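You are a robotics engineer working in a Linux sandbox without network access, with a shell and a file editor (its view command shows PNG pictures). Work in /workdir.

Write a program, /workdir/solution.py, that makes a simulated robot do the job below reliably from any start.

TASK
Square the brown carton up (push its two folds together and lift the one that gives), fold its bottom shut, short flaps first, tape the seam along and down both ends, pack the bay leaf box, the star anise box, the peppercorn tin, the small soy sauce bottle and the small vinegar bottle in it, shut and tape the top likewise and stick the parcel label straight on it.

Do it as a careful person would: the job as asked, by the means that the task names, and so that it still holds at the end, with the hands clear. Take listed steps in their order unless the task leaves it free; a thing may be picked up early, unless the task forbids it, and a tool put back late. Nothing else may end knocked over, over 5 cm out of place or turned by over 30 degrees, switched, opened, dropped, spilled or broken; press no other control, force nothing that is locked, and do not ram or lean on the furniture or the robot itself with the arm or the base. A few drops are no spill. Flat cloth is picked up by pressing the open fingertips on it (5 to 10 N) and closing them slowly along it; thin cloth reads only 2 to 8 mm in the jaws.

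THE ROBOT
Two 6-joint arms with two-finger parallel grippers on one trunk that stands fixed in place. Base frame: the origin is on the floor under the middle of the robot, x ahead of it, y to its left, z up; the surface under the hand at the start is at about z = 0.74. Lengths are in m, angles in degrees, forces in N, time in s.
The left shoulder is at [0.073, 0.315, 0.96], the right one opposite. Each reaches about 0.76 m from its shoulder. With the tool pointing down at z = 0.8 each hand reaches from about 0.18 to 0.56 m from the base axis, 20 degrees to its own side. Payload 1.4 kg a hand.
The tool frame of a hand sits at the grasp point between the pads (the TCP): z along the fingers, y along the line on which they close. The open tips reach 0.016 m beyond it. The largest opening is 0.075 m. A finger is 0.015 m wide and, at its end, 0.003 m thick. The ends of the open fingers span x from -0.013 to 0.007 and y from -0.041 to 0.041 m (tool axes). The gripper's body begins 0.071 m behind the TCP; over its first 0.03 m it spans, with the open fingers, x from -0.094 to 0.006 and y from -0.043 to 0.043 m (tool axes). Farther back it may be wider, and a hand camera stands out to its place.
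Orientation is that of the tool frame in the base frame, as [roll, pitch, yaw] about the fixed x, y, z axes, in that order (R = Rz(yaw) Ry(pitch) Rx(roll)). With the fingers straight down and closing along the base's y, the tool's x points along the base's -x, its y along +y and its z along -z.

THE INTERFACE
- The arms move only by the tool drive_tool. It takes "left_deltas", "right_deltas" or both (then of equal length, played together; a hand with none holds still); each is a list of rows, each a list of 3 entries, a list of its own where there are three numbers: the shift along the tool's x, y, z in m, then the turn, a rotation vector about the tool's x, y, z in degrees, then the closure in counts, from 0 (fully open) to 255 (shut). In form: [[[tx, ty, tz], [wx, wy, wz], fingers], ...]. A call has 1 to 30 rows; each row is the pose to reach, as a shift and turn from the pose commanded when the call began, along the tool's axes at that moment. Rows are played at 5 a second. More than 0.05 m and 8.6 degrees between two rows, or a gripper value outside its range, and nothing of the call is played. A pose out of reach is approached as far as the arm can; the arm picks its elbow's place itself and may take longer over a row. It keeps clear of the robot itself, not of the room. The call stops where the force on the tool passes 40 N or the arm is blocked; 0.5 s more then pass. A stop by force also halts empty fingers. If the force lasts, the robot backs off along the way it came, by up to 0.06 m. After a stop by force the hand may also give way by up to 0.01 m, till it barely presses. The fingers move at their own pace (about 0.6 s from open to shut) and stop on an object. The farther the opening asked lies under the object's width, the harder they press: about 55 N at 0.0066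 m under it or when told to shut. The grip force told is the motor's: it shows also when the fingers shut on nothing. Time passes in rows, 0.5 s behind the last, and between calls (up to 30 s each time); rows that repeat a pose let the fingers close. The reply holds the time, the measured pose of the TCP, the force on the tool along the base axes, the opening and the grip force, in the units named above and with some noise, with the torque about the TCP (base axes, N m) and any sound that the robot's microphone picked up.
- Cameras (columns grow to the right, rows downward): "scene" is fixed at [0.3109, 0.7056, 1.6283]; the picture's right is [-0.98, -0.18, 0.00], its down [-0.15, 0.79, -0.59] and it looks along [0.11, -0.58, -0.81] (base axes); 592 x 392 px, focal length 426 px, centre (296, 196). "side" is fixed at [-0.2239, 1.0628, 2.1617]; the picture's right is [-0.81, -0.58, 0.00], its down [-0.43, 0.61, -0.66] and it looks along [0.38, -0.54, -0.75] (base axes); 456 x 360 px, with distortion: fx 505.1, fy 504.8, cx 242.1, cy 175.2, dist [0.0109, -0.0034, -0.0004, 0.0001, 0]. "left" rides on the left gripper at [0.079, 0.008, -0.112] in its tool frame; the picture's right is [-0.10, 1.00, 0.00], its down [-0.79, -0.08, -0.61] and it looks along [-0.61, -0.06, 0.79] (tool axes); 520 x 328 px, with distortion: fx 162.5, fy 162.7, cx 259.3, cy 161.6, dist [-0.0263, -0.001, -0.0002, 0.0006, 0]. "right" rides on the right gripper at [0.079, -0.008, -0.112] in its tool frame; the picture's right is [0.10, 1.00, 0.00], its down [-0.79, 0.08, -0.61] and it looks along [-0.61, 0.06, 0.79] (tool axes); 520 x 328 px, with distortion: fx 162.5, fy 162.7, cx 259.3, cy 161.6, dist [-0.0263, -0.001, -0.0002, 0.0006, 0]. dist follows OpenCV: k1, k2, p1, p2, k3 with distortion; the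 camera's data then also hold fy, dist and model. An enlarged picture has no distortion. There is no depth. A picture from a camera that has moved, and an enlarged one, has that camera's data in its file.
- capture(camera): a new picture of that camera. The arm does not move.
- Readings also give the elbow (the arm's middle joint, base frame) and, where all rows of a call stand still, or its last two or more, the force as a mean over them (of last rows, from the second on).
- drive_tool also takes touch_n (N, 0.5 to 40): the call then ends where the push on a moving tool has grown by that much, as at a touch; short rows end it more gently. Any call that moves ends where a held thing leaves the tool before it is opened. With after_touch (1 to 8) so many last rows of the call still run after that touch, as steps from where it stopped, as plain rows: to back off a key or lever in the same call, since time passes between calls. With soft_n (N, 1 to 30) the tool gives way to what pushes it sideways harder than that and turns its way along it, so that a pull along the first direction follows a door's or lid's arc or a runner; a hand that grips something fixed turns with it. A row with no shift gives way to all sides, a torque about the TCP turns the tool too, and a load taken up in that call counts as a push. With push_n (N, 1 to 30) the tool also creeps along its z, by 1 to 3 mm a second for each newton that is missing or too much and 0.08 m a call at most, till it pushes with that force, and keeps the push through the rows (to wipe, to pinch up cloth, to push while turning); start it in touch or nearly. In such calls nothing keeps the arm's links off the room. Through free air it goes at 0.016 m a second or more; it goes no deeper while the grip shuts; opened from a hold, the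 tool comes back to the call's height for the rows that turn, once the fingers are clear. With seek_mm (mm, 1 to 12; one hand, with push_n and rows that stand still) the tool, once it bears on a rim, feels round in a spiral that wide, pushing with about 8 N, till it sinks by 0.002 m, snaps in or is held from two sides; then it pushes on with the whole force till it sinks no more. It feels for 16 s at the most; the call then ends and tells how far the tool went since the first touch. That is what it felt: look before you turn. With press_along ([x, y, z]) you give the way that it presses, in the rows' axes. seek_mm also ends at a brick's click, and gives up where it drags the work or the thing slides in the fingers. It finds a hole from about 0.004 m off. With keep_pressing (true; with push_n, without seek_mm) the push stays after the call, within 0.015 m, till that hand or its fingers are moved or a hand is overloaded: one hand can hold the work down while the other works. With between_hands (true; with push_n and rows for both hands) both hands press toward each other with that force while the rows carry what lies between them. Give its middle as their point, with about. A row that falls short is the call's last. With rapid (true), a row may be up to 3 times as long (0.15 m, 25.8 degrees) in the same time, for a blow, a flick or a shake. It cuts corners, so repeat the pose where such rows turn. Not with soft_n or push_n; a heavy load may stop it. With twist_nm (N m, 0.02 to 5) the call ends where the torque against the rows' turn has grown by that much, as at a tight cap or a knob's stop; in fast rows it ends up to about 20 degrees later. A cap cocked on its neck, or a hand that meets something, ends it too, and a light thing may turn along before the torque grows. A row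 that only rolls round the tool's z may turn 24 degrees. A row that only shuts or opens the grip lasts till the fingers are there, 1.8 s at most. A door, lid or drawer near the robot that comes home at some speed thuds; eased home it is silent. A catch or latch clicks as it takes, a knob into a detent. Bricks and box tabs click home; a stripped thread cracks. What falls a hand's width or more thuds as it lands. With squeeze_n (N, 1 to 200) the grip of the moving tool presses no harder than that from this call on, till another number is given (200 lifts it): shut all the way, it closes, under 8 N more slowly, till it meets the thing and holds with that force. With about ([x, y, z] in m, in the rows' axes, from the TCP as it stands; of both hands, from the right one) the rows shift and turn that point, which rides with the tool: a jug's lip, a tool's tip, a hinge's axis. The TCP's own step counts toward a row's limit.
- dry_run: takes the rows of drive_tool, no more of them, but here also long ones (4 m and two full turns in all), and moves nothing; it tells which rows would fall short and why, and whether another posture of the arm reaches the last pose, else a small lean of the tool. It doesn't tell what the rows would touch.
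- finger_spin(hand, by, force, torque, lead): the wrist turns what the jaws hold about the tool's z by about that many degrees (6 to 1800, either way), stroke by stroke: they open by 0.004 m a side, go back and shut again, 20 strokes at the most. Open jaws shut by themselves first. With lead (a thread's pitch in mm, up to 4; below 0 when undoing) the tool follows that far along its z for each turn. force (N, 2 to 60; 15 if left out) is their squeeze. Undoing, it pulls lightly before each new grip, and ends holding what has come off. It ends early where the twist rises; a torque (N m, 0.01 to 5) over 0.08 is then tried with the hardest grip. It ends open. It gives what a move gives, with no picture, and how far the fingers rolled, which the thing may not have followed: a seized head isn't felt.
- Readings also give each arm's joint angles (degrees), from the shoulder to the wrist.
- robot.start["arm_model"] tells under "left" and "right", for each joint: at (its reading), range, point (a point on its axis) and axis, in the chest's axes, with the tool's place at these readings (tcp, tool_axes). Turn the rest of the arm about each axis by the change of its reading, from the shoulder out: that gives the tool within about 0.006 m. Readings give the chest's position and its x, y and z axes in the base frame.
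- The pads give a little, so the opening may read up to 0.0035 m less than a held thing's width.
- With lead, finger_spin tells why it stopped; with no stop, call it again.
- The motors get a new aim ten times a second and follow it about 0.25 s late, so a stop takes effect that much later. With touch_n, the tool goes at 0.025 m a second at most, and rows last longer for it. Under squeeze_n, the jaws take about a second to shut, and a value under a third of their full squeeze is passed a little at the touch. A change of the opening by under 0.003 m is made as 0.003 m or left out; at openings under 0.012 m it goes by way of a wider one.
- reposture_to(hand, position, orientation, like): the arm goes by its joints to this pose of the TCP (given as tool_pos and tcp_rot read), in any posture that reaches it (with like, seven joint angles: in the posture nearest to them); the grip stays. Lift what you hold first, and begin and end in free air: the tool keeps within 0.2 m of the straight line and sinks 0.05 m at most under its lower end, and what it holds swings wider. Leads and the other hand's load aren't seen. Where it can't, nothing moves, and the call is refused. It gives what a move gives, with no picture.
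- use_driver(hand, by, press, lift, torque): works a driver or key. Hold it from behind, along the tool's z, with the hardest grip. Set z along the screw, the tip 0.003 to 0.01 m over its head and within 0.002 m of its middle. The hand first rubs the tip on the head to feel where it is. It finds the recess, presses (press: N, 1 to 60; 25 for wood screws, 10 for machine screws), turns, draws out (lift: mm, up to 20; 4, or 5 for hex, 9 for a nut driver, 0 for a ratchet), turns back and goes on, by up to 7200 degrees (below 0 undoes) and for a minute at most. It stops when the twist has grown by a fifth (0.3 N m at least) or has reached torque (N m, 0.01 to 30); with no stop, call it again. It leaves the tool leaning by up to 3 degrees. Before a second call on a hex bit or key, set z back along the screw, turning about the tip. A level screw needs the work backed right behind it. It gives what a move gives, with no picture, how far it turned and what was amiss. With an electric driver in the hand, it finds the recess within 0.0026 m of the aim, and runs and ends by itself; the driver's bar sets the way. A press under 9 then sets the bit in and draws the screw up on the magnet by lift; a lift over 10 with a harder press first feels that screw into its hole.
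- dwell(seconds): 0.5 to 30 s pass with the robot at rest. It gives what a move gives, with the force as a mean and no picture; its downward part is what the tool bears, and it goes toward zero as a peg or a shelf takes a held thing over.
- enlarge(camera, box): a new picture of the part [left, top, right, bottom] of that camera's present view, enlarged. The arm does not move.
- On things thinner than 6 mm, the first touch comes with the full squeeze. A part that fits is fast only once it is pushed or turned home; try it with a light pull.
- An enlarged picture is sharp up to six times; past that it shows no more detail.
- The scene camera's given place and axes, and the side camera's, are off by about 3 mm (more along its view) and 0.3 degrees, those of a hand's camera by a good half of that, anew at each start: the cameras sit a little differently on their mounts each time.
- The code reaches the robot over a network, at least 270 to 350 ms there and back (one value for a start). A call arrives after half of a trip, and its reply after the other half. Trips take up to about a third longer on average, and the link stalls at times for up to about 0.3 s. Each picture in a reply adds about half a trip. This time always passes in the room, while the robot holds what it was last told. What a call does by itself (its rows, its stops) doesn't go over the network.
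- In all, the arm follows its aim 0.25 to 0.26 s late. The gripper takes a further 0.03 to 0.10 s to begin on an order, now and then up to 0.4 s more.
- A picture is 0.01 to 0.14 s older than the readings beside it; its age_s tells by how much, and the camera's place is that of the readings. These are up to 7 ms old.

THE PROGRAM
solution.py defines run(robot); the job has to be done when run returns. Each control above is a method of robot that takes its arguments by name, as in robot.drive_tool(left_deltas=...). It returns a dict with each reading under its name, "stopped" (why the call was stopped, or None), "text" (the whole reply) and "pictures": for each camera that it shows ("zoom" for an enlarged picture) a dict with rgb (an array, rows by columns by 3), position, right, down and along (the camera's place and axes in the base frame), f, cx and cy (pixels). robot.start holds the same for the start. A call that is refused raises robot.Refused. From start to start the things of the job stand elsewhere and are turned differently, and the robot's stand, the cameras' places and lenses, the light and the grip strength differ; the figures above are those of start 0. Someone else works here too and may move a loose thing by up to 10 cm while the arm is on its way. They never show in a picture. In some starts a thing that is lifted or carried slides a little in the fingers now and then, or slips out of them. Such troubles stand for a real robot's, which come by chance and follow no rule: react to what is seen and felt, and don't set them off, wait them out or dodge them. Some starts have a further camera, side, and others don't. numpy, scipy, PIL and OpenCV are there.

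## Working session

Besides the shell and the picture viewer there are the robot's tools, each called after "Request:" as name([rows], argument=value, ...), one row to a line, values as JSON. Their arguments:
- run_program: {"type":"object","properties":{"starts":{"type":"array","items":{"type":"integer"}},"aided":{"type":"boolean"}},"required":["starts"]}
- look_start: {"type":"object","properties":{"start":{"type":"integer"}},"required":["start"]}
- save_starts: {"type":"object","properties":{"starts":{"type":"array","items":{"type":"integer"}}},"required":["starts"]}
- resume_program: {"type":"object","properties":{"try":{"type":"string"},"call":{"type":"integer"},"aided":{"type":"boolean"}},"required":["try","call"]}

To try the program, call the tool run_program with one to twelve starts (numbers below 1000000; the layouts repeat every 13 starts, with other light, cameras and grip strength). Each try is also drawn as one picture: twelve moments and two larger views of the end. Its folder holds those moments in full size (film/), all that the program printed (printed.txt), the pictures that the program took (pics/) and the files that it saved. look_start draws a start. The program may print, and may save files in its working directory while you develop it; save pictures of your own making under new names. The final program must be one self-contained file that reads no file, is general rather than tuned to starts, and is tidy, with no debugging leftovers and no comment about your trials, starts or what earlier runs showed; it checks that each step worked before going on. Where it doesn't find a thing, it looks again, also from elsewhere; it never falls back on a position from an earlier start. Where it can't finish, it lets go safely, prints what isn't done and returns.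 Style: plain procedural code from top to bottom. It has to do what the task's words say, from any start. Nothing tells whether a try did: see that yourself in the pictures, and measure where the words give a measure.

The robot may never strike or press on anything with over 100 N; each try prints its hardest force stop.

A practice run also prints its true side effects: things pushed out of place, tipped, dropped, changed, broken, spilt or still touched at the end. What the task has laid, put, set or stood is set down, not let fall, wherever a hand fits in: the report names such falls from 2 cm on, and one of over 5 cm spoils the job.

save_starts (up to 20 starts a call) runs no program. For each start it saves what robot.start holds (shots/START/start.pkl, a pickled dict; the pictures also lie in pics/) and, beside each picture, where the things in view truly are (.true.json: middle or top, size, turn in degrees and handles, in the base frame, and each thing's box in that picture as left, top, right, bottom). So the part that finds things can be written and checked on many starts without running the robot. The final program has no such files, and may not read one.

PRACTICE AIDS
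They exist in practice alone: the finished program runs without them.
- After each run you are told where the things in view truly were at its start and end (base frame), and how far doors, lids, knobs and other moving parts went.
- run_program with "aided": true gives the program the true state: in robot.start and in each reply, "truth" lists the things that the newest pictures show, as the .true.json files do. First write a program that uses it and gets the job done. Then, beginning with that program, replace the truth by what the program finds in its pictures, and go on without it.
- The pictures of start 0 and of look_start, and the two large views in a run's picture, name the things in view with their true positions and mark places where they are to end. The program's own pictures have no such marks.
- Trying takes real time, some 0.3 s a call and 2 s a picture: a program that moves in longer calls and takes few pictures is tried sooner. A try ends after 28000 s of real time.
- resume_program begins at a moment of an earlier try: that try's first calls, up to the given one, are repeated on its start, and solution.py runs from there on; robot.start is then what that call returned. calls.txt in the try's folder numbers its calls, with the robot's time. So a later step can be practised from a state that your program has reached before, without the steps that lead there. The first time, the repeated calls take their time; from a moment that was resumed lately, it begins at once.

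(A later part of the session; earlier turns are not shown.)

Request:
run_program(starts=[1001,96,91,92,130,131,99,1005], aided=true)

```text
start 1001: the program ran to its end; ended at 1061 s after 559 calls; force stops 0; side effects: none; picture: runs/111_start1001/film.png
truly, at the start (base frame, m): brown carton middle [0.419, 0.047, 0.742], turned -91.0 degrees; bay leaf box middle [0.67, 0.404, 0.76], turned 139.0 degrees; brown carton inside top [0.375, 0.048, 0.818], turned -91.0 degrees; star anise box middle [0.585, 0.306, 0.764], turned 139.0 degrees; peppercorn tin middle [0.497, 0.33, 0.772], turned 139.0 degrees; small soy sauce bottle middle [0.633, 0.49, 0.784], turned 139.0 degrees; small vinegar bottle middle [0.564, 0.411, 0.784], turned 139.0 degrees; parcel label middle [0.461, -0.459, 0.815], turned -94.0 degrees; brown carton back bottom flap middle [0.327, -0.1, 0.751], turned to 0.0 degrees (shut 90.0, open 0.0); brown carton front bottom flap middle [0.331, 0.049, 0.742], turned to 0.0 degrees (shut 90.0, open 0.0); brown carton left bottom flap middle [0.335, 0.084, 0.748], turned to 0.0 degrees (shut 90.0, open 0.0); brown carton back wall middle [0.416, -0.103, 0.751], turned to 178.0 degrees (shut 90.0, open 0.0); brown carton left wall middle [0.42, 0.082, 0.748], turned to 2.0 degrees (shut 90.0, open 0.0); brown carton back top flap middle [0.504, -0.105, 0.751], turned to 0.0 degrees (shut 90.0, open 0.0); brown carton front top flap middle [0.508, 0.045, 0.742], turned to 0.0 degrees (shut 90.0, open 0.0); brown carton left top flap middle [0.505, 0.08, 0.748], turned to 0.0 degrees (shut 90.0, open 0.0)
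truly, at the end (base frame, m): brown carton middle [0.444, -0.197, 0.866], turned -36.0 degrees; bay leaf box middle [0.67, 0.404, 0.76], turned 139.0 degrees; brown carton inside top [0.489, -0.135, 0.911], turned -36.0 degrees; star anise box middle [0.585, 0.306, 0.764], turned 139.0 degrees; peppercorn tin middle [0.497, 0.33, 0.772], turned 139.0 degrees; small soy sauce bottle middle [0.633, 0.49, 0.784], turned 139.0 degrees; small vinegar bottle middle [0.564, 0.411, 0.784], turned 139.0 degrees; parcel label middle [0.461, -0.459, 0.815], turned -94.0 degrees; brown carton front bottom flap middle [0.466, -0.166, 0.917], turned to 90.2 degrees (shut 90.0, open 0.0); brown carton left bottom flap middle [0.43, -0.092, 0.911], turned to 92.8 degrees (shut 90.0, open 0.0); brown carton front top flap middle [0.444, -0.197, 0.778], turned to 0.5 degrees (shut 90.0, open 0.0); brown carton left wall middle [0.399, -0.069, 0.866], turned to 89.5 degrees (shut 90.0, open 0.0); brown carton right bottom flap middle [0.549, -0.178, 0.913], turned to 90.0 degrees (shut 90.0, open 0.0); label feeder middle [0.487, -0.46, 0.777], turned -94.0 degrees; brown carton back bottom flap middle [0.512, -0.104, 0.917], turned to 90.3 degrees (shut 90.0, open 0.0); brown carton right wall middle [0.58, -0.201, 0.866], turned to 89.5 degrees (shut 90.0, open 0.0)
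truly, parts that move: brown carton back bottom flap turns from 90 (shut) to 0 (open) degrees: 0 at the start, -2.8 to 90.3 on the way, 90.3 at the end; brown carton front bottom flap turns from 90 (shut) to 0 (open) degrees: 0 at the start, -0.1 to 90.3 on the way, 90.2 at the end; brown carton left bottom flap turns from 90 (shut) to 0 (open) degrees: 0 at the start, -0.7 to 153.5 on the way, 92.8 at the end; brown carton back wall turns from 90 (shut) to 0 (open) degrees: 178 at the start, 45 to 178 on the way, 90.5 at the end; brown carton left wall turns from 90 (shut) to 0 (open) degrees: 2 at the start, 2 to 135 on the way, 89.5 at the end; brown carton back top flap turns from 90 (shut) to 0 (open) degrees: 0 at the start, 0 to 1.9 on the way, 0.3 at the end; brown carton front top flap turns from 90 (shut) to 0 (open) degrees: 0 at the start, -1.4 to 1.5 on the way, 0.5 at the end; brown carton left top flap turns from 90 (shut) to 0 (open) degrees: 0 at the start, 0 to 0.1 on the way, 0.1 at the end
The carton is packed, taped and labelled.

start 96: the program ran to its end; ended at 1435 s after 805 calls; force stops 1, the hardest at 40 N; side effects: none; picture: runs/111_start96/film.png
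truly, at the start (base frame, m): brown carton middle [0.398, 0.0, 0.742], turned -98.0 degrees; bay leaf box middle [0.588, 0.371, 0.76], turned 159.0 degrees; brown carton inside top [0.354, 0.007, 0.818], turned -98.0 degrees; star anise box middle [0.542, 0.249, 0.764], turned 159.0 degrees; peppercorn tin middle [0.451, 0.241, 0.772], turned 159.0 degrees; small soy sauce bottle middle [0.523, 0.438, 0.784], turned 159.0 degrees; small vinegar bottle middle [0.486, 0.34, 0.784], turned 159.0 degrees; parcel label middle [0.444, -0.51, 0.815], turned -90.0 degrees; brown carton back bottom flap middle [0.289, -0.135, 0.751], turned to 0.0 degrees (shut 90.0, open 0.0); brown carton right bottom flap middle [0.288, -0.171, 0.744], turned to -0.0 degrees (shut 90.0, open 0.0); brown carton back wall middle [0.377, -0.148, 0.751], turned to 178.0 degrees (shut 90.0, open 0.0); brown carton front bottom flap middle [0.31, 0.013, 0.742], turned to 0.0 degrees (shut 90.0, open 0.0); brown carton left bottom flap middle [0.319, 0.047, 0.748], turned to 0.0 degrees (shut 90.0, open 0.0); brown carton right wall middle [0.372, -0.183, 0.744], turned to 2.0 degrees (shut 90.0, open 0.0); brown carton left wall middle [0.403, 0.035, 0.748], turned to 2.0 degrees (shut 90.0, open 0.0); brown carton back top flap middle [0.465, -0.161, 0.751], turned to 0.0 degrees (shut 90.0, open 0.0)
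truly, at the end (base frame, m): brown carton middle [0.458, -0.229, 0.866], turned -25.0 degrees; bay leaf box middle [0.588, 0.371, 0.76], turned 159.0 degrees; brown carton inside top [0.49, -0.16, 0.911], turned -25.0 degrees; star anise box middle [0.542, 0.249, 0.764], turned 159.0 degrees; peppercorn tin middle [0.451, 0.241, 0.772], turned 159.0 degrees; small soy sauce bottle middle [0.523, 0.438, 0.784], turned 159.0 degrees; small vinegar bottle middle [0.486, 0.34, 0.784], turned 159.0 degrees; parcel label middle [0.444, -0.51, 0.815], turned -90.0 degrees; brown carton front bottom flap middle [0.474, -0.195, 0.917], turned to 90.2 degrees (shut 90.0, open 0.0); brown carton left bottom flap middle [0.424, -0.129, 0.91], turned to 95.5 degrees (shut 90.0, open 0.0); brown carton left wall middle [0.39, -0.113, 0.866], turned to 89.0 degrees (shut 90.0, open 0.0); brown carton front top flap middle [0.458, -0.229, 0.778], turned to 0.3 degrees (shut 90.0, open 0.0); brown carton back bottom flap middle [0.509, -0.126, 0.917], turned to 90.2 degrees (shut 90.0, open 0.0); brown carton right bottom flap middle [0.558, -0.191, 0.913], turned to 89.9 degrees (shut 90.0, open 0.0); brown carton left top flap middle [0.39, -0.113, 0.782], turned to -0.0 degrees (shut 90.0, open 0.0); label feeder middle [0.47, -0.51, 0.777], turned -90.0 degrees
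truly, parts that move: brown carton back bottom flap turns from 90 (shut) to 0 (open) degrees: 0 at the start, -3.4 to 90.3 on the way, 90.2 at the end; brown carton right bottom flap turns from 90 (shut) to 0 (open) degrees: -0 at the start, -1 to 108.5 on the way, 89.9 at the end; brown carton back wall turns from 90 (shut) to 0 (open) degrees: 178 at the start, 45 to 178 on the way, 91 at the end; brown carton front bottom flap turns from 90 (shut) to 0 (open) degrees: 0 at the start, -0.3 to 90.4 on the way, 90.2 at the end; brown carton left bottom flap turns from 90 (shut) to 0 (open) degrees: 0 at the start, 0 to 157.9 on the way, 95.5 at the end; brown carton right wall turns from 90 (shut) to 0 (open) degrees: 2 at the start, 2 to 135 on the way, 89 at the end; brown carton left wall turns from 90 (shut) to 0 (open) degrees: 2 at the start, 2 to 135 on the way, 89 at the end; brown carton back top flap turns from 90 (shut) to 0 (open) degrees: 0 at the start, -3.1 to 0.3 on the way, -0.1 at the end
Could not tape its bottom: the tape gun does not get over the carton's edge.
The carton is packed, taped and labelled.

start 91: the program ran to its end; ended at 1065 s after 550 calls; force stops 0; side effects: none; picture: runs/111_start91/film.png
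truly, at the start (base frame, m): brown carton middle [0.419, 0.047, 0.742], turned -91.0 degrees; bay leaf box middle [0.67, 0.404, 0.76], turned 139.0 degrees; brown carton inside top [0.375, 0.048, 0.818], turned -91.0 degrees; star anise box middle [0.585, 0.306, 0.764], turned 139.0 degrees; peppercorn tin middle [0.497, 0.33, 0.772], turned 139.0 degrees; small soy sauce bottle middle [0.633, 0.49, 0.784], turned 139.0 degrees; small vinegar bottle middle [0.564, 0.41, 0.784], turned 139.0 degrees; parcel label middle [0.461, -0.459, 0.815], turned -94.0 degrees; label feeder middle [0.487, -0.461, 0.777], turned -94.0 degrees; red tape gun middle [0.469, -0.287, 0.769], turned -4.0 degrees; brown carton right bottom flap middle [0.33, -0.136, 0.744], turned to -0.0 degrees (shut 90.0, open 0.0); brown carton back bottom flap middle [0.327, -0.101, 0.751], turned to 0.0 degrees (shut 90.0, open 0.0); brown carton back wall middle [0.416, -0.103, 0.751], turned to 178.0 degrees (shut 90.0, open 0.0); brown carton back top flap middle [0.504, -0.105, 0.751], turned to 0.0 degrees (shut 90.0, open 0.0)
truly, at the end (base frame, m): brown carton middle [0.404, -0.172, 0.866], turned -37.0 degrees; bay leaf box middle [0.67, 0.404, 0.76], turned 139.0 degrees; brown carton inside top [0.451, -0.11, 0.911], turned -37.0 degrees; star anise box middle [0.585, 0.306, 0.764], turned 139.0 degrees; peppercorn tin middle [0.497, 0.33, 0.772], turned 139.0 degrees; small soy sauce bottle middle [0.633, 0.49, 0.784], turned 139.0 degrees; small vinegar bottle middle [0.564, 0.41, 0.784], turned 139.0 degrees; parcel label middle [0.461, -0.459, 0.815], turned -94.0 degrees; brown carton front bottom flap middle [0.427, -0.141, 0.917], turned to 90.2 degrees (shut 90.0,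 open 0.0); brown carton right bottom flap middle [0.51, -0.155, 0.913], turned to 90.0 degrees (shut 90.0, open 0.0); brown carton left bottom flap middle [0.392, -0.066, 0.911], turned to 93.7 degrees (shut 90.0, open 0.0); brown carton front top flap middle [0.405, -0.171, 0.778], turned to 1.0 degrees (shut 90.0, open 0.0); brown carton back bottom flap middle [0.474, -0.08, 0.917], turned to 90.3 degrees (shut 90.0, open 0.0); brown carton left wall middle [0.362, -0.043, 0.866], turned to 89.8 degrees (shut 90.0, open 0.0); brown carton right wall middle [0.54, -0.178, 0.866], turned to 89.8 degrees (shut 90.0, open 0.0); label feeder middle [0.487, -0.461, 0.777], turned -94.0 degrees
truly, parts that move: brown carton right bottom flap turns from 90 (shut) to 0 (open) degrees: -0 at the start, -1.8 to 110.2 on the way, 90 at the end; brown carton back bottom flap turns from 90 (shut) to 0 (open) degrees: 0 at the start, -1.9 to 90.3 on the way, 90.3 at the end; brown carton back wall turns from 90 (shut) to 0 (open) degrees: 178 at the start, 45 to 178 on the way, 90.2 at the end; brown carton back top flap turns from 90 (shut) to 0 (open) degrees: 0 at the start, -0.3 to 1.9 on the way, 0.3 at the end; brown carton left bottom flap turns from 90 (shut) to 0 (open) degrees: 0 at the start, -0.6 to 155 on the way, 93.7 at the end; brown carton left wall turns from 90 (shut) to 0 (open) degrees: 2 at the start, 2 to 135 on the way, 89.8 at the end; brown carton front bottom flap turns from 90 (shut) to 0 (open) degrees: 0 at the start, 0 to 90.3 on the way, 90.2 at the end; brown carton left top flap turns from 90 (shut) to 0 (open) degrees: 0 at the start, 0 to 0.1 on the way, 0.1 at the end
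The carton is packed, taped and labelled.

start 92: the program ran to its end; ended at 1064 s after 540 calls; force stops 0; side effects: none; picture: runs/111_start92/film.png
truly, at the start (base frame, m): bay leaf box middle [0.564, 0.352, 0.76], turned 41.0 degrees; brown carton inside top [0.47, 0.102, 0.818], turned -90.0 degrees; star anise box middle [0.479, 0.451, 0.764], turned 41.0 degrees; peppercorn tin middle [0.515, 0.535, 0.772], turned 41.0 degrees; small soy sauce bottle middle [0.653, 0.377, 0.784], turned 41.0 degrees; small vinegar bottle middle [0.585, 0.456, 0.784], turned 41.0 degrees; parcel label middle [0.494, -0.41, 0.815], turned -90.0 degrees; brown carton back bottom flap middle [0.425, -0.048, 0.751], turned to 0.0 degrees (shut 90.0, open 0.0); brown carton front bottom flap middle [0.426, 0.102, 0.742], turned to 0.0 degrees (shut 90.0, open 0.0); brown carton left bottom flap middle [0.43, 0.137, 0.748], turned to 0.0 degrees (shut 90.0, open 0.0); brown carton back wall middle [0.514, -0.048, 0.751], turned to 178.0 degrees (shut 90.0, open 0.0); red tape gun middle [0.462, -0.25, 0.769], turned 9.0 degrees; brown carton left wall middle [0.515, 0.137, 0.748], turned to 2.0 degrees (shut 90.0, open 0.0); brown carton back top flap middle [0.603, -0.049, 0.751], turned to 0.0 degrees (shut 90.0, open 0.0); brown carton front top flap middle [0.604, 0.101, 0.742], turned to 0.0 degrees (shut 90.0, open 0.0); brown carton left top flap middle [0.6, 0.136, 0.748], turned to 0.0 degrees (shut 90.0, open 0.0)
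truly, at the end (base frame, m): brown carton middle [0.42, -0.134, 0.866], turned -33.0 degrees; bay leaf box middle [0.564, 0.352, 0.76], turned 41.0 degrees; brown carton inside top [0.462, -0.07, 0.911], turned -33.0 degrees; star anise box middle [0.479, 0.451, 0.764], turned 41.0 degrees; peppercorn tin middle [0.515, 0.535, 0.772], turned 41.0 degrees; small soy sauce bottle middle [0.653, 0.377, 0.784], turned 41.0 degrees; small vinegar bottle middle [0.585, 0.456, 0.784], turned 41.0 degrees; parcel label middle [0.494, -0.41, 0.815], turned -90.0 degrees; brown carton front bottom flap middle [0.441, -0.102, 0.917], turned to 90.2 degrees (shut 90.0, open 0.0); red tape gun middle [0.332, -0.527, 0.769], turned 20.0 degrees; brown carton front top flap middle [0.42, -0.134, 0.778], turned to 1.1 degrees (shut 90.0, open 0.0); brown carton left bottom flap middle [0.4, -0.03, 0.913], turned to 90.1 degrees (shut 90.0, open 0.0); label feeder middle [0.52, -0.41, 0.777], turned -90.0 degrees; brown carton right bottom flap middle [0.524, -0.11, 0.913], turned to 90.0 degrees (shut 90.0, open 0.0); brown carton left wall middle [0.368, -0.009, 0.866], turned to 89.6 degrees (shut 90.0, open 0.0); brown carton right wall middle [0.556, -0.131, 0.866], turned to 89.6 degrees (shut 90.0, open 0.0)
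truly, parts that move: brown carton back bottom flap turns from 90 (shut) to 0 (open) degrees: 0 at the start, -3.5 to 90.3 on the way, 90.3 at the end; brown carton front bottom flap turns from 90 (shut) to 0 (open) degrees: 0 at the start, -0.1 to 90.3 on the way, 90.2 at the end; brown carton left bottom flap turns from 90 (shut) to 0 (open) degrees: 0 at the start, -0.8 to 148.9 on the way, 90.1 at the end; brown carton back wall turns from 90 (shut) to 0 (open) degrees: 178 at the start, 45 to 178 on the way, 90.4 at the end; brown carton left wall turns from 90 (shut) to 0 (open) degrees: 2 at the start, 2 to 135 on the way, 89.6 at the end; brown carton back top flap turns from 90 (shut) to 0 (open) degrees: 0 at the start, -0.6 to 1.9 on the way, 0.2 at the end; brown carton front top flap turns from 90 (shut) to 0 (open) degrees: 0 at the start, -0.8 to 1.3 on the way, 1.1 at the end; brown carton left top flap turns from 90 (shut) to 0 (open) degrees: 0 at the start, 0 to 0 on the way, -0 at the end
The carton is packed, taped and labelled.

start 130: the program ran to its end; ended at 1026 s after 540 calls; force stops 0; side effects: none; picture: runs/111_start130/film.png
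truly, at the start (base frame, m): brown carton middle [0.419, 0.047, 0.742], turned -91.0 degrees; bay leaf box middle [0.67, 0.404, 0.76], turned 139.0 degrees; brown carton inside top [0.375, 0.048, 0.818], turned -91.0 degrees; star anise box middle [0.585, 0.306, 0.764], turned 139.0 degrees; peppercorn tin middle [0.497, 0.33, 0.772], turned 139.0 degrees; small soy sauce bottle middle [0.633, 0.49, 0.784], turned 139.0 degrees; small vinegar bottle middle [0.564, 0.411, 0.784], turned 139.0 degrees; parcel label middle [0.461, -0.459, 0.815], turned -94.0 degrees; brown carton back bottom flap middle [0.327, -0.1, 0.751], turned to 0.0 degrees (shut 90.0, open 0.0); brown carton right bottom flap middle [0.33, -0.136, 0.744], turned to -0.0 degrees (shut 90.0, open 0.0); brown carton front bottom flap middle [0.331, 0.049, 0.742], turned to 0.0 degrees (shut 90.0, open 0.0); brown carton left bottom flap middle [0.335, 0.084, 0.748], turned to 0.0 degrees (shut 90.0, open 0.0); brown carton back wall middle [0.416, -0.103, 0.751], turned to 178.0 degrees (shut 90.0, open 0.0); brown carton right wall middle [0.415, -0.138, 0.744], turned to 2.0 degrees (shut 90.0, open 0.0); brown carton left wall middle [0.42, 0.082, 0.748], turned to 2.0 degrees (shut 90.0, open 0.0); brown carton back top flap middle [0.504, -0.105, 0.751], turned to 0.0 degrees (shut 90.0, open 0.0)
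truly, at the end (base frame, m): brown carton middle [0.463, -0.212, 0.866], turned -32.0 degrees; bay leaf box middle [0.67, 0.404, 0.76], turned 139.0 degrees; brown carton inside top [0.505, -0.147, 0.911], turned -32.0 degrees; star anise box middle [0.585, 0.306, 0.764], turned 139.0 degrees; peppercorn tin middle [0.497, 0.33, 0.772], turned 139.0 degrees; small soy sauce bottle middle [0.633, 0.49, 0.784], turned 139.0 degrees; small vinegar bottle middle [0.564, 0.411, 0.784], turned 139.0 degrees; parcel label middle [0.461, -0.459, 0.815], turned -94.0 degrees; brown carton front bottom flap middle [0.484, -0.18, 0.917], turned to 90.2 degrees (shut 90.0, open 0.0); brown carton left bottom flap middle [0.442, -0.108, 0.911], turned to 93.9 degrees (shut 90.0, open 0.0); brown carton left wall middle [0.41, -0.087, 0.866], turned to 89.8 degrees (shut 90.0, open 0.0); brown carton front top flap middle [0.464, -0.212, 0.778], turned to 0.3 degrees (shut 90.0, open 0.0); brown carton right bottom flap middle [0.567, -0.186, 0.913], turned to 90.0 degrees (shut 90.0, open 0.0); label feeder middle [0.487, -0.46, 0.777], turned -94.0 degrees; brown carton back bottom flap middle [0.526, -0.114, 0.917], turned to 90.3 degrees (shut 90.0, open 0.0); brown carton left top flap middle [0.41, -0.087, 0.782], turned to -0.0 degrees (shut 90.0, open 0.0)
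truly, parts that move: brown carton back bottom flap turns from 90 (shut) to 0 (open) degrees: 0 at the start, -1 to 90.3 on the way, 90.3 at the end; brown carton right bottom flap turns from 90 (shut) to 0 (open) degrees: -0 at the start, -1 to 109.6 on the way, 90 at the end; brown carton front bottom flap turns from 90 (shut) to 0 (open) degrees: 0 at the start, 0 to 90.3 on the way, 90.2 at the end; brown carton left bottom flap turns from 90 (shut) to 0 (open) degrees: 0 at the start, -0.9 to 155 on the way, 93.9 at the end; brown carton back wall turns from 90 (shut) to 0 (open) degrees: 178 at the start, 46 to 178 on the way, 90.2 at the end; brown carton right wall turns from 90 (shut) to 0 (open) degrees: 2 at the start, 2 to 134 on the way, 89.8 at the end; brown carton left wall turns from 90 (shut) to 0 (open) degrees: 2 at the start, 2 to 134 on the way, 89.8 at the end; brown carton back top flap turns from 90 (shut) to 0 (open) degrees: 0 at the start, 0 to 2.2 on the way, 0.6 at the end
The carton is packed, taped and labelled.

start 131: the program ran to its end; ended at 999 s after 507 calls; force stops 0; side effects: none; picture: runs/111_start131/film.png
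truly, at the start (base frame, m): bay leaf box middle [0.564, 0.352, 0.76], turned 41.0 degrees; brown carton inside top [0.47, 0.102, 0.818], turned -90.0 degrees; star anise box middle [0.479, 0.451, 0.764], turned 41.0 degrees; peppercorn tin middle [0.515, 0.535, 0.772], turned 41.0 degrees; small soy sauce bottle middle [0.653, 0.377, 0.784], turned 41.0 degrees; small vinegar bottle middle [0.585, 0.456, 0.784], turned 41.0 degrees; parcel label middle [0.494, -0.41, 0.815], turned -90.0 degrees; brown carton back bottom flap middle [0.425, -0.048, 0.751], turned to 0.0 degrees (shut 90.0, open 0.0); brown carton front bottom flap middle [0.426, 0.102, 0.742], turned to 0.0 degrees (shut 90.0, open 0.0); brown carton left bottom flap middle [0.43, 0.137, 0.748], turned to 0.0 degrees (shut 90.0, open 0.0); brown carton back wall middle [0.514, -0.048, 0.751], turned to 178.0 degrees (shut 90.0, open 0.0); brown carton left wall middle [0.515, 0.137, 0.748], turned to 2.0 degrees (shut 90.0, open 0.0); red tape gun middle [0.462, -0.25, 0.769], turned 9.0 degrees; brown carton back top flap middle [0.603, -0.049, 0.751], turned to 0.0 degrees (shut 90.0, open 0.0); brown carton front top flap middle [0.604, 0.101, 0.742], turned to 0.0 degrees (shut 90.0, open 0.0); brown carton left top flap middle [0.6, 0.136, 0.748], turned to 0.0 degrees (shut 90.0, open 0.0)
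truly, at the end (base frame, m): brown carton middle [0.417, -0.131, 0.866], turned -32.0 degrees; bay leaf box middle [0.564, 0.352, 0.76], turned 41.0 degrees; brown carton inside top [0.457, -0.066, 0.911], turned -32.0 degrees; star anise box middle [0.479, 0.451, 0.764], turned 41.0 degrees; peppercorn tin middle [0.515, 0.535, 0.772], turned 41.0 degrees; small soy sauce bottle middle [0.653, 0.377, 0.784], turned 41.0 degrees; small vinegar bottle middle [0.585, 0.456, 0.784], turned 41.0 degrees; parcel label middle [0.494, -0.41, 0.815], turned -90.0 degrees; brown carton front bottom flap middle [0.437, -0.098, 0.917], turned to 90.2 degrees (shut 90.0, open 0.0); red tape gun middle [0.328, -0.527, 0.769], turned 21.0 degrees; brown carton front top flap middle [0.417, -0.13, 0.778], turned to 1.4 degrees (shut 90.0, open 0.0); brown carton left bottom flap middle [0.396, -0.027, 0.913], turned to 90.3 degrees (shut 90.0, open 0.0); label feeder middle [0.52, -0.41, 0.777], turned -90.0 degrees; brown carton right bottom flap middle [0.52, -0.105, 0.913], turned to 90.0 degrees (shut 90.0, open 0.0); brown carton left wall middle [0.363, -0.006, 0.866], turned to 89.5 degrees (shut 90.0, open 0.0); brown carton right wall middle [0.553, -0.126, 0.866], turned to 89.5 degrees (shut 90.0, open 0.0)
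truly, parts that move: brown carton back bottom flap turns from 90 (shut) to 0 (open) degrees: 0 at the start, -3.5 to 90.3 on the way, 90.3 at the end; brown carton front bottom flap turns from 90 (shut) to 0 (open) degrees: 0 at the start, -1.5 to 90.3 on the way, 90.2 at the end; brown carton left bottom flap turns from 90 (shut) to 0 (open) degrees: 0 at the start, -0.3 to 149.2 on the way, 90.3 at the end; brown carton back wall turns from 90 (shut) to 0 (open) degrees: 178 at the start, 45.3 to 178 on the way, 90.5 at the end; brown carton left wall turns from 90 (shut) to 0 (open) degrees: 2 at the start, 2 to 134.7 on the way, 89.5 at the end; brown carton back top flap turns from 90 (shut) to 0 (open) degrees: 0 at the start, 0 to 1.3 on the way, 0.1 at the end; brown carton front top flap turns from 90 (shut) to 0 (open) degrees: 0 at the start, -0.9 to 1.4 on the way, 1.4 at the end; brown carton left top flap turns from 90 (shut) to 0 (open) degrees: 0 at the start, 0 to 0 on the way, -0 at the end
The carton is packed, taped and labelled.

start 99: the program ran to its end; ended at 987 s after 508 calls; force stops 0; side effects: none; picture: runs/111_start99/film.png
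truly, at the start (base frame, m): brown carton middle [0.41, 0.2, 0.742], turned -90.0 degrees; bay leaf box middle [0.483, 0.465, 0.76], turned 18.0 degrees; brown carton inside top [0.365, 0.2, 0.818], turned -90.0 degrees; star anise box middle [0.443, 0.589, 0.764], turned 18.0 degrees; peppercorn tin middle [0.509, 0.652, 0.772], turned 18.0 degrees; small soy sauce bottle middle [0.575, 0.452, 0.784], turned 18.0 degrees; small vinegar bottle middle [0.543, 0.553, 0.784], turned 18.0 degrees; parcel label middle [0.389, -0.308, 0.815], turned -101.0 degrees; brown carton back bottom flap middle [0.321, 0.05, 0.751], turned to 0.0 degrees (shut 90.0, open 0.0); brown carton back wall middle [0.41, 0.05, 0.751], turned to 178.0 degrees (shut 90.0, open 0.0); brown carton front bottom flap middle [0.321, 0.2, 0.742], turned to 0.0 degrees (shut 90.0, open 0.0); red tape gun middle [0.409, -0.12, 0.769], turned -7.0 degrees; brown carton left bottom flap middle [0.325, 0.235, 0.748], turned to 0.0 degrees (shut 90.0, open 0.0); brown carton back top flap middle [0.499, 0.05, 0.751], turned to 0.0 degrees (shut 90.0, open 0.0); brown carton left wall middle [0.41, 0.235, 0.748], turned to 2.0 degrees (shut 90.0, open 0.0); brown carton front top flap middle [0.499, 0.2, 0.742], turned to 0.0 degrees (shut 90.0, open 0.0)
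truly, at the end (base frame, m): brown carton middle [0.381, -0.132, 0.866], turned -39.0 degrees; bay leaf box middle [0.483, 0.465, 0.76], turned 18.0 degrees; brown carton inside top [0.429, -0.072, 0.911], turned -39.0 degrees; star anise box middle [0.443, 0.589, 0.764], turned 18.0 degrees; peppercorn tin middle [0.509, 0.652, 0.772], turned 18.0 degrees; small soy sauce bottle middle [0.575, 0.452, 0.784], turned 18.0 degrees; small vinegar bottle middle [0.543, 0.553, 0.784], turned 18.0 degrees; parcel label middle [0.389, -0.308, 0.815], turned -101.0 degrees; red tape gun middle [0.283, -0.465, 0.769], turned 29.0 degrees; label feeder middle [0.414, -0.313, 0.777], turned -101.0 degrees; brown carton front bottom flap middle [0.405, -0.102, 0.917], turned to 90.2 degrees (shut 90.0, open 0.0); brown carton right bottom flap middle [0.487, -0.118, 0.913], turned to 90.0 degrees (shut 90.0, open 0.0); brown carton front top flap middle [0.382, -0.132, 0.778], turned to 0.9 degrees (shut 90.0, open 0.0); brown carton left bottom flap middle [0.372, -0.027, 0.911], turned to 94.0 degrees (shut 90.0, open 0.0); brown carton right wall middle [0.517, -0.142, 0.866], turned to 89.5 degrees (shut 90.0, open 0.0); brown carton back bottom flap middle [0.454, -0.043, 0.917], turned to 90.3 degrees (shut 90.0, open 0.0)
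truly, parts that move: brown carton back bottom flap turns from 90 (shut) to 0 (open) degrees: 0 at the start, -2.1 to 90.3 on the way, 90.3 at the end; brown carton back wall turns from 90 (shut) to 0 (open) degrees: 178 at the start, 45 to 178 on the way, 90.5 at the end; brown carton front bottom flap turns from 90 (shut) to 0 (open) degrees: 0 at the start, -0.5 to 90.3 on the way, 90.2 at the end; brown carton left bottom flap turns from 90 (shut) to 0 (open) degrees: 0 at the start, 0 to 155.2 on the way, 94 at the end; brown carton back top flap turns from 90 (shut) to 0 (open) degrees: 0 at the start, 0 to 1.4 on the way, 0.3 at the end; brown carton left wall turns from 90 (shut) to 0 (open) degrees: 2 at the start, 2 to 135 on the way, 89.5 at the end; brown carton front top flap turns from 90 (shut) to 0 (open) degrees: 0 at the start, -0.7 to 1 on the way, 0.9 at the end; brown carton left top flap turns from 90 (shut) to 0 (open) degrees: 0 at the start, 0 to 0 on the way, 0 at the end
The carton is packed, taped and labelled.

start 1005: the program ran to its end; ended at 1093 s after 578 calls; force stops 0; side effects: none; picture: runs/111_start1005/film.png
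truly, at the start (base frame, m): brown carton middle [0.389, 0.051, 0.742], turned -87.0 degrees; bay leaf box middle [0.619, 0.267, 0.76], turned 63.0 degrees; brown carton inside top [0.345, 0.049, 0.818], turned -87.0 degrees; star anise box middle [0.503, 0.326, 0.764], turned 63.0 degrees; peppercorn tin middle [0.505, 0.417, 0.772], turned 63.0 degrees; small soy sauce bottle middle [0.693, 0.324, 0.784], turned 63.0 degrees; small vinegar bottle middle [0.599, 0.371, 0.784], turned 63.0 degrees; parcel label middle [0.423, -0.459, 0.815], turned -91.0 degrees; brown carton back bottom flap middle [0.308, -0.103, 0.751], turned to 0.0 degrees (shut 90.0, open 0.0); brown carton front bottom flap middle [0.3, 0.046, 0.742], turned to 0.0 degrees (shut 90.0, open 0.0); brown carton left bottom flap middle [0.303, 0.082, 0.748], turned to 0.0 degrees (shut 90.0, open 0.0); brown carton back wall middle [0.396, -0.099, 0.751], turned to 178.0 degrees (shut 90.0, open 0.0); brown carton left wall middle [0.388, 0.086, 0.748], turned to 2.0 degrees (shut 90.0, open 0.0); brown carton back top flap middle [0.485, -0.095, 0.751], turned to 0.0 degrees (shut 90.0, open 0.0); brown carton front top flap middle [0.478, 0.055, 0.742], turned to 0.0 degrees (shut 90.0, open 0.0); brown carton left top flap middle [0.472, 0.09, 0.748], turned to 0.0 degrees (shut 90.0, open 0.0)
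truly, at the end (base frame, m): brown carton middle [0.441, -0.17, 0.866], turned -26.0 degrees; bay leaf box middle [0.619, 0.267, 0.76], turned 63.0 degrees; brown carton inside top [0.474, -0.101, 0.911], turned -26.0 degrees; star anise box middle [0.503, 0.326, 0.764], turned 63.0 degrees; peppercorn tin middle [0.505, 0.417, 0.772], turned 63.0 degrees; small soy sauce bottle middle [0.693, 0.324, 0.784], turned 63.0 degrees; small vinegar bottle middle [0.599, 0.371, 0.784], turned 63.0 degrees; parcel label middle [0.423, -0.459, 0.815], turned -91.0 degrees; brown carton front bottom flap middle [0.458, -0.135, 0.917], turned to 90.2 degrees (shut 90.0, open 0.0); brown carton left bottom flap middle [0.408, -0.069, 0.913], turned to 90.2 degrees (shut 90.0, open 0.0); label feeder middle [0.449, -0.46, 0.777], turned -91.0 degrees; brown carton front top flap middle [0.441, -0.169, 0.778], turned to 0.9 degrees (shut 90.0, open 0.0); brown carton left wall middle [0.374, -0.052, 0.866], turned to 89.8 degrees (shut 90.0, open 0.0); red tape gun middle [0.29, -0.572, 0.769], turned 10.0 degrees; brown carton right bottom flap middle [0.541, -0.132, 0.913], turned to 89.9 degrees (shut 90.0, open 0.0); brown carton back bottom flap middle [0.492, -0.066, 0.917], turned to 90.2 degrees (shut 90.0, open 0.0)
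truly, parts that move: brown carton back bottom flap turns from 90 (shut) to 0 (open) degrees: 0 at the start, -1.5 to 90.4 on the way, 90.2 at the end; brown carton front bottom flap turns from 90 (shut) to 0 (open) degrees: 0 at the start, -1.4 to 90.3 on the way, 90.2 at the end; brown carton left bottom flap turns from 90 (shut) to 0 (open) degrees: 0 at the start, 0 to 148.8 on the way, 90.2 at the end; brown carton back wall turns from 90 (shut) to 0 (open) degrees: 178 at the start, 45 to 178 on the way, 90.2 at the end; brown carton left wall turns from 90 (shut) to 0 (open) degrees: 2 at the start, 2 to 135 on the way, 89.8 at the end; brown carton back top flap turns from 90 (shut) to 0 (open) degrees: 0 at the start, 0 to 1 on the way, 0.2 at the end; brown carton front top flap turns from 90 (shut) to 0 (open) degrees: 0 at the start, -0.8 to 1.5 on the way, 0.9 at the end; brown carton left top flap turns from 90 (shut) to 0 (open) degrees: 0 at the start, 0 to 0 on the way, -0 at the end
The carton is packed, taped and labelled.
```

```bash
cd /workdir; grep -n "roll \[\|tape \[\|FAILED\|SECOND" runs/111_start1001/log.txt | sed -n 1,22p | cut -c1-140; for s in 1001 96 91 92 130 131 99 1005; do echo "== $s"; grep "tape \[\|FAILED\|SECOND\|said.*stop" runs/111_start$s/log.txt | cut -c1-200; done
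```

```text
77:roll [-146 -5] 86 0 at [-2 -145 -9] trim [2 -1 3] true [-1 -147 -17] box [-3 6]
78:roll [-134 -5] 86 0 at [2 -133 -6] trim [1 -1 3] true [1 -137 -14] box [-3 6]
79:roll [-126 -5] 86 2 at [-3 -121 -7] trim [3 0 4] true [-5 -127 -14] box [-2 7]
80:roll [-126 -5] 86 5 at [-3 -115 -8] trim [5 0 6] true [-4 -128 -14] box [-3 10]
81:roll [-126 -5] 86 5 at [-3 -114 -6] trim [7 0 7] true [-4 -129 -12] box [-3 12]
82:roll [-114 4] 86 5.0 at [3 -109 3] trim [5 0 7] true [-1 -130 -5] box [-1 16]
83:roll [-114 13] 86 5.0 at [2 -109 10] trim [3 0 9] true [-2 -130 3] box [-1 16]
84:roll [-114 23] 86 5.0 at [1 -108 22] trim [2 0 10] true [-3 -129 15] box [-1 16] heard: rip
85:roll [-114 32] 86 5.0 at [0 -107 31] trim [2 0 10] true [-5 -128 24] box [-1 16] heard: rip
86:roll [-114 41] 86 4.4 at [-1 -107 40] trim [3 0 11] true [-4 -128 33] box [-1 17]
87:roll [-114 50] 86 3.7 at [-1 -107 52] trim [3 0 10] true [-5 -129 44] box [-1 17]
88:roll [-116 80] 86 0 at [0 -116 80] trim [3 0 10] true [-3 -121 73] box [-1 7] heard: rip
89:roll [-104 78] 86 0 at [2 -106 86] trim [2 1 5] true [-1 -111 78] box [-1 7]
90:roll [-92 74] 86 0 at [-2 -92 74] trim [3 0 5] true [-6 -94 66] box [-1 2]
91:roll [-92 64] 86 2.5 at [9 -99 70] trim [-3 5 0] true [6 -97 64] box [-1 2] heard: rip
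92:roll [-92 64] 86 5 at [3 -94 70] trim [-5 6 0] true [0 -94 65] box [-1 2]
93:roll [-96 64] 86 5.0 at [2 -95 69] trim [-6 5 0] true [0 -94 65] box [-1 2]
94:roll [-99 64] 86 5.0 at [1 -96 69] trim [-6 2 0] true [1 -95 64] box [-1 2]
95:roll [-102 64] 86 5.0 at [-2 -96 69] trim [-5 -2 0] true [-3 -94 64] box [-1 2]
96:roll [-85 64] 84 5 at [-2 -91 69] trim [-3 2 0] true [-5 -92 64] box [-1 2] heard: rip
97:roll [-68 64] 81 5 at [-2 -74 69] trim [-2 5 0] true [-5 -74 64] box [-1 2]
98:roll [-51 64] 78 5 at [-2 -52 69] trim [-1 6 0] true [-5 -55 64] box [-1 2] heard: rip
== 1001
tape [24 24 23 23 24 24 24 23 24 23 23 13 11 12 12 24 23 23 21]
SECOND
tape [24 23 24 24 23 23 23 23 23 23 22 15 14 14 16 25 25 25 24]
== 96
tape [-1 -3 -3 -3 0 3 -1 5 16 1 3 0 -1 0 -1 0 -2 -2 -2]
tape [-1 -2 -2 -3 0 3 -1 5 16 1 3 0 -1 0 -1 0 -2 -2 -2]
tape [0 -2 -2 -3 0 3 -1 7 17 1 3 0 -1 0 -1 0 -1 -2 -2]
FIRST FAILED the tape does not lie all along the seam
SECOND
FAILED the tape gun does not get over the carton's edge [' step()', ' File "solution.py", line 2797, in twice', ' ~~~~~~~~~~^^', ' tape_down(tape_along(tape_up(harder)), harder)', ' File "solution.py"
said 1011.4 stopped in row 1 (right hand): the force on the tool passed its limit at 40 N (the readings are from after the stop); the commanded pose is now the measured one
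tape [22 21 21 21 21 21 21 20 21 20 19 14 13 14 16 20 20 21 21]
SECOND
tape [21 21 21 22 21 21 20 21 21 21 20 15 14 13 15 20 20 21 21]
== 91
tape [23 24 24 24 24 23 24 23 23 24 24 12 12 13 13 26 24 24 22]
SECOND
tape [23 24 23 23 23 24 23 23 23 23 23 15 15 14 15 21 20 20 21]
== 92
tape [23 22 22 23 22 22 22 23 24 24 24 13 12 12 13 29 29 30 29]
SECOND
tape [23 23 22 23 22 23 23 24 24 24 24 -99 13 13 13 21 21 21 22]
tape [23 23 22 23 22 23 23 24 24 24 24 -99 13 13 13 21 21 21 22]
tape [23 23 22 23 24 23 23 24 24 24 24 -99 13 13 13 22 22 21 22]
== 130
tape [23 23 24 23 22 23 23 23 23 23 24 12 11 11 11 3 2 1 0]
tape [23 23 24 23 22 23 23 23 23 23 24 12 11 11 11 3 2 1 0]
tape [23 23 24 23 23 23 23 23 23 23 24 12 11 11 11 3 2 1 0]
FIRST FAILED the tape does not lie all along the seam
SECOND
tape [23 22 23 22 22 22 22 22 22 22 22 13 12 13 14 25 26 25 25]
== 131
tape [24 23 23 23 23 23 23 23 23 24 23 14 14 14 14 28 28 26 28]
SECOND
tape [23 23 23 23 23 24 24 24 24 23 23 15 14 15 15 22 20 20 21]
== 99
tape [21 21 24 24 24 24 23 24 24 24 23 18 17 16 18 23 23 22 22]
SECOND
tape [22 23 24 24 24 24 24 24 24 24 23 18 18 17 17 21 22 22 21]
== 1005
tape [24 23 24 24 23 24 24 24 24 24 24 12 13 13 13 24 21 22 20]
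SECOND
tape [24 23 23 23 23 23 23 23 23 23 22 18 18 16 16 20 20 20 20]
```

```bash
cd /workdir; awk '/CHECK 4/{f=1} f' runs/111_start96/log.txt | cut -c1-150 | awk 'NR<=14 || (NR>=20 && NR<=30) || (NR>=38 && NR<=62)'; ls runs/111_start96/*.jpg
```

```text
CHECK 4 fold its bottom flaps t=570.2 cpu=85 14:00 292MB
seen gun [0.29 -0.635 0.769] 9 0.6 miss [-15 -9] -1 [0.56 0.34 0.24 0.23]
gun grip [-1 1 -1] [-0.6 0.2 -0.3] 0.0217
carton [449 -160] moved [9 0] 0 0.25/0.50/292 miss [4 -1] -1
roof [0 1 5] c=[446 -159 911] y=46 t=90 lw=90 B:l96,r90,f90,b90 T:l-0
roll [-146 -5] 86 0 at [-4 -146 -13] trim [3 1 5] true [15 -149 -21] box [-2 2]
roll [-134 -5] 86 0 at [0 -135 -6] trim [2 1 5] true [20 -136 -13] box [-2 2]
roll [-126 -5] 86 2 at [-2 -122 -7] trim [4 0 6] true [16 -128 -15] box [-1 3]
roll [-126 -5] 86 5 at [-2 -117 -8] trim [6 0 8] true [16 -128 -14] box [-2 7]
roll [-126 -5] 86 5 at [-2 -116 -8] trim [7 0 10] true [17 -127 -14] box [-2 7]
roll [-116 4] 86 5.0 at [1 -111 1] trim [6 0 12] true [14 -130 -7] box [0 14]
roll [-116 13] 86 5.0 at [0 -111 11] trim [6 0 14] true [16 -131 4] box [0 14]
roll [-116 23] 86 5.0 at [0 -110 21] trim [6 0 15] true [14 -129 13] box [0 14]
roll [-116 32] 86 5.0 at [0 -109 31] trim [6 0 15] true [14 -129 24] box [0 14]
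roll [-92 64] 86 2.5 at [9 -100 71] trim [-4 5 0] true [25 -96 66] box [0 -4]
roll [-92 64] 86 5 at [2 -94 70] trim [-5 6 0] true [22 -92 66] box [0 -4]
roll [-96 64] 86 5.0 at [1 -96 70] trim [-6 6 0] true [21 -90 66] box [0 -4]
roll [-99 64] 86 5.0 at [0 -95 70] trim [-6 3 0] true [18 -90 66] box [0 -4]
roll [-102 64] 86 5.0 at [-2 -96 70] trim [-5 -1 0] true [19 -91 66] box [0 -4]
roll [-85 64] 84 5 at [-1 -92 70] trim [-4 4 0] true [17 -89 66] box [0 -4]
roll [-68 64] 81 5 at [-1 -74 70] trim [-4 8 0] true [18 -74 66] box [0 -4]
roll [-51 64] 78 5 at [0 -53 70] trim [-4 9 0] true [17 -53 66] box [0 -4]
roll [-34 64] 76 5 at [0 -34 71] trim [-4 9 0] true [21 -34 67] box [0 -4]
roll [-17 64] 75 5 at [1 -17 71] trim [-4 9 0] true [19 -18 66] box [0 -3]
roll [0 64] 75 5 at [0 -2 70] trim [-5 10 0] true [20 -4 66] box [0 -3]
roll [109 68] 40 3.5 at [1 110 69] trim [7 11 0] true [25 104 66] box [-1 -3]
roll [118 71] 40 0 at [5 123 70] trim [4 7 1] true [31 122 63] box [-1 -3]
roll [146 68] 40 0 at [1 149 65] trim [3 5 3] true [26 146 58] box [-1 -3]
roll [146 44] 40 0 at [3 149 50] trim [2 2 -1] true [28 148 42] box [-1 -3]
roll [134 44] 40 0 at [0 136 39] trim [2 1 2] true [26 135 32] box [-1 -3]
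roll [126 44] 40 2.5 at [-2 123 44] trim [3 0 2] true [24 125 37] box [0 -4]
roll [123 44] 40 5.8 at [-6 116 44] trim [7 0 3] true [23 130 37] box [0 -14]
roll [116 35] 40 5.8 at [-7 100 40] trim [12 0 -1] true [22 129 32] box [2 -31]
roll [100 26] 40 5.8 at [-3 84 28] trim [15 0 -3] true [30 131 20] box [6 -48]
roll [100 16] 40 5.8 at [-1 84 17] trim [16 0 -3] true [30 129 10] box [6 -48]
roll [100 7] 40 5.8 at [0 85 7] trim [16 0 -3] true [34 131 -1] box [6 -48]
roll [100 -2] 40 5.8 at [1 85 -3] trim [15 0 -3] true [34 130 -9] box [6 -48]
roll [100 -2] 48 4.5 at [0 84 -12] trim [15 0 4] true [32 131 -22] box [6 -48]
roll [100 -2] 56 4.5 at [5 85 -2] trim [11 0 4] true [36 132 -11] box [6 -48]
roll [100 -2] 64 4.5 at [13 88 8] trim [2 0 -3] true [46 137 -1] box [6 -48]
roll [121 -2] 50 0 at [2 121 -5] trim [1 -1 -1] true [35 164 -14] box [6 -48]
carton [482 -184] moved [39 -29] 7 0.17/0.53/290 0.22/0.49/316 miss [2 -2] -1 OTHER WAY
tape [-1 -3 -3 -3 0 3 -1 5 16 1 3 0 -1 0 -1 0 -2 -2 -2]
tape [-1 -2 -2 -3 0 3 -1 5 16 1 3 0 -1 0 -1 0 -2 -2 -2]
tape [0 -2 -2 -3 0 3 -1 7 17 1 3 0 -1 0 -1 0 -1 -2 -2]
FIRST FAILED the tape does not lie all along the seam
SECOND
carton [480 -182] moved [-2 2] 0 0.23/1.00/354 miss [1 0] -0
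seen gun [0.299 -0.642 0.769] 7 0.55 miss [-16 -8] -1 [0.56 0.33 0.25 0.18]
gun grip [0 0 -1] [-0.4 0.2 -0.1] 0.0217
runs/111_start96/m0.jpg
runs/111_start96/m1.jpg
runs/111_start96/m2.jpg
```

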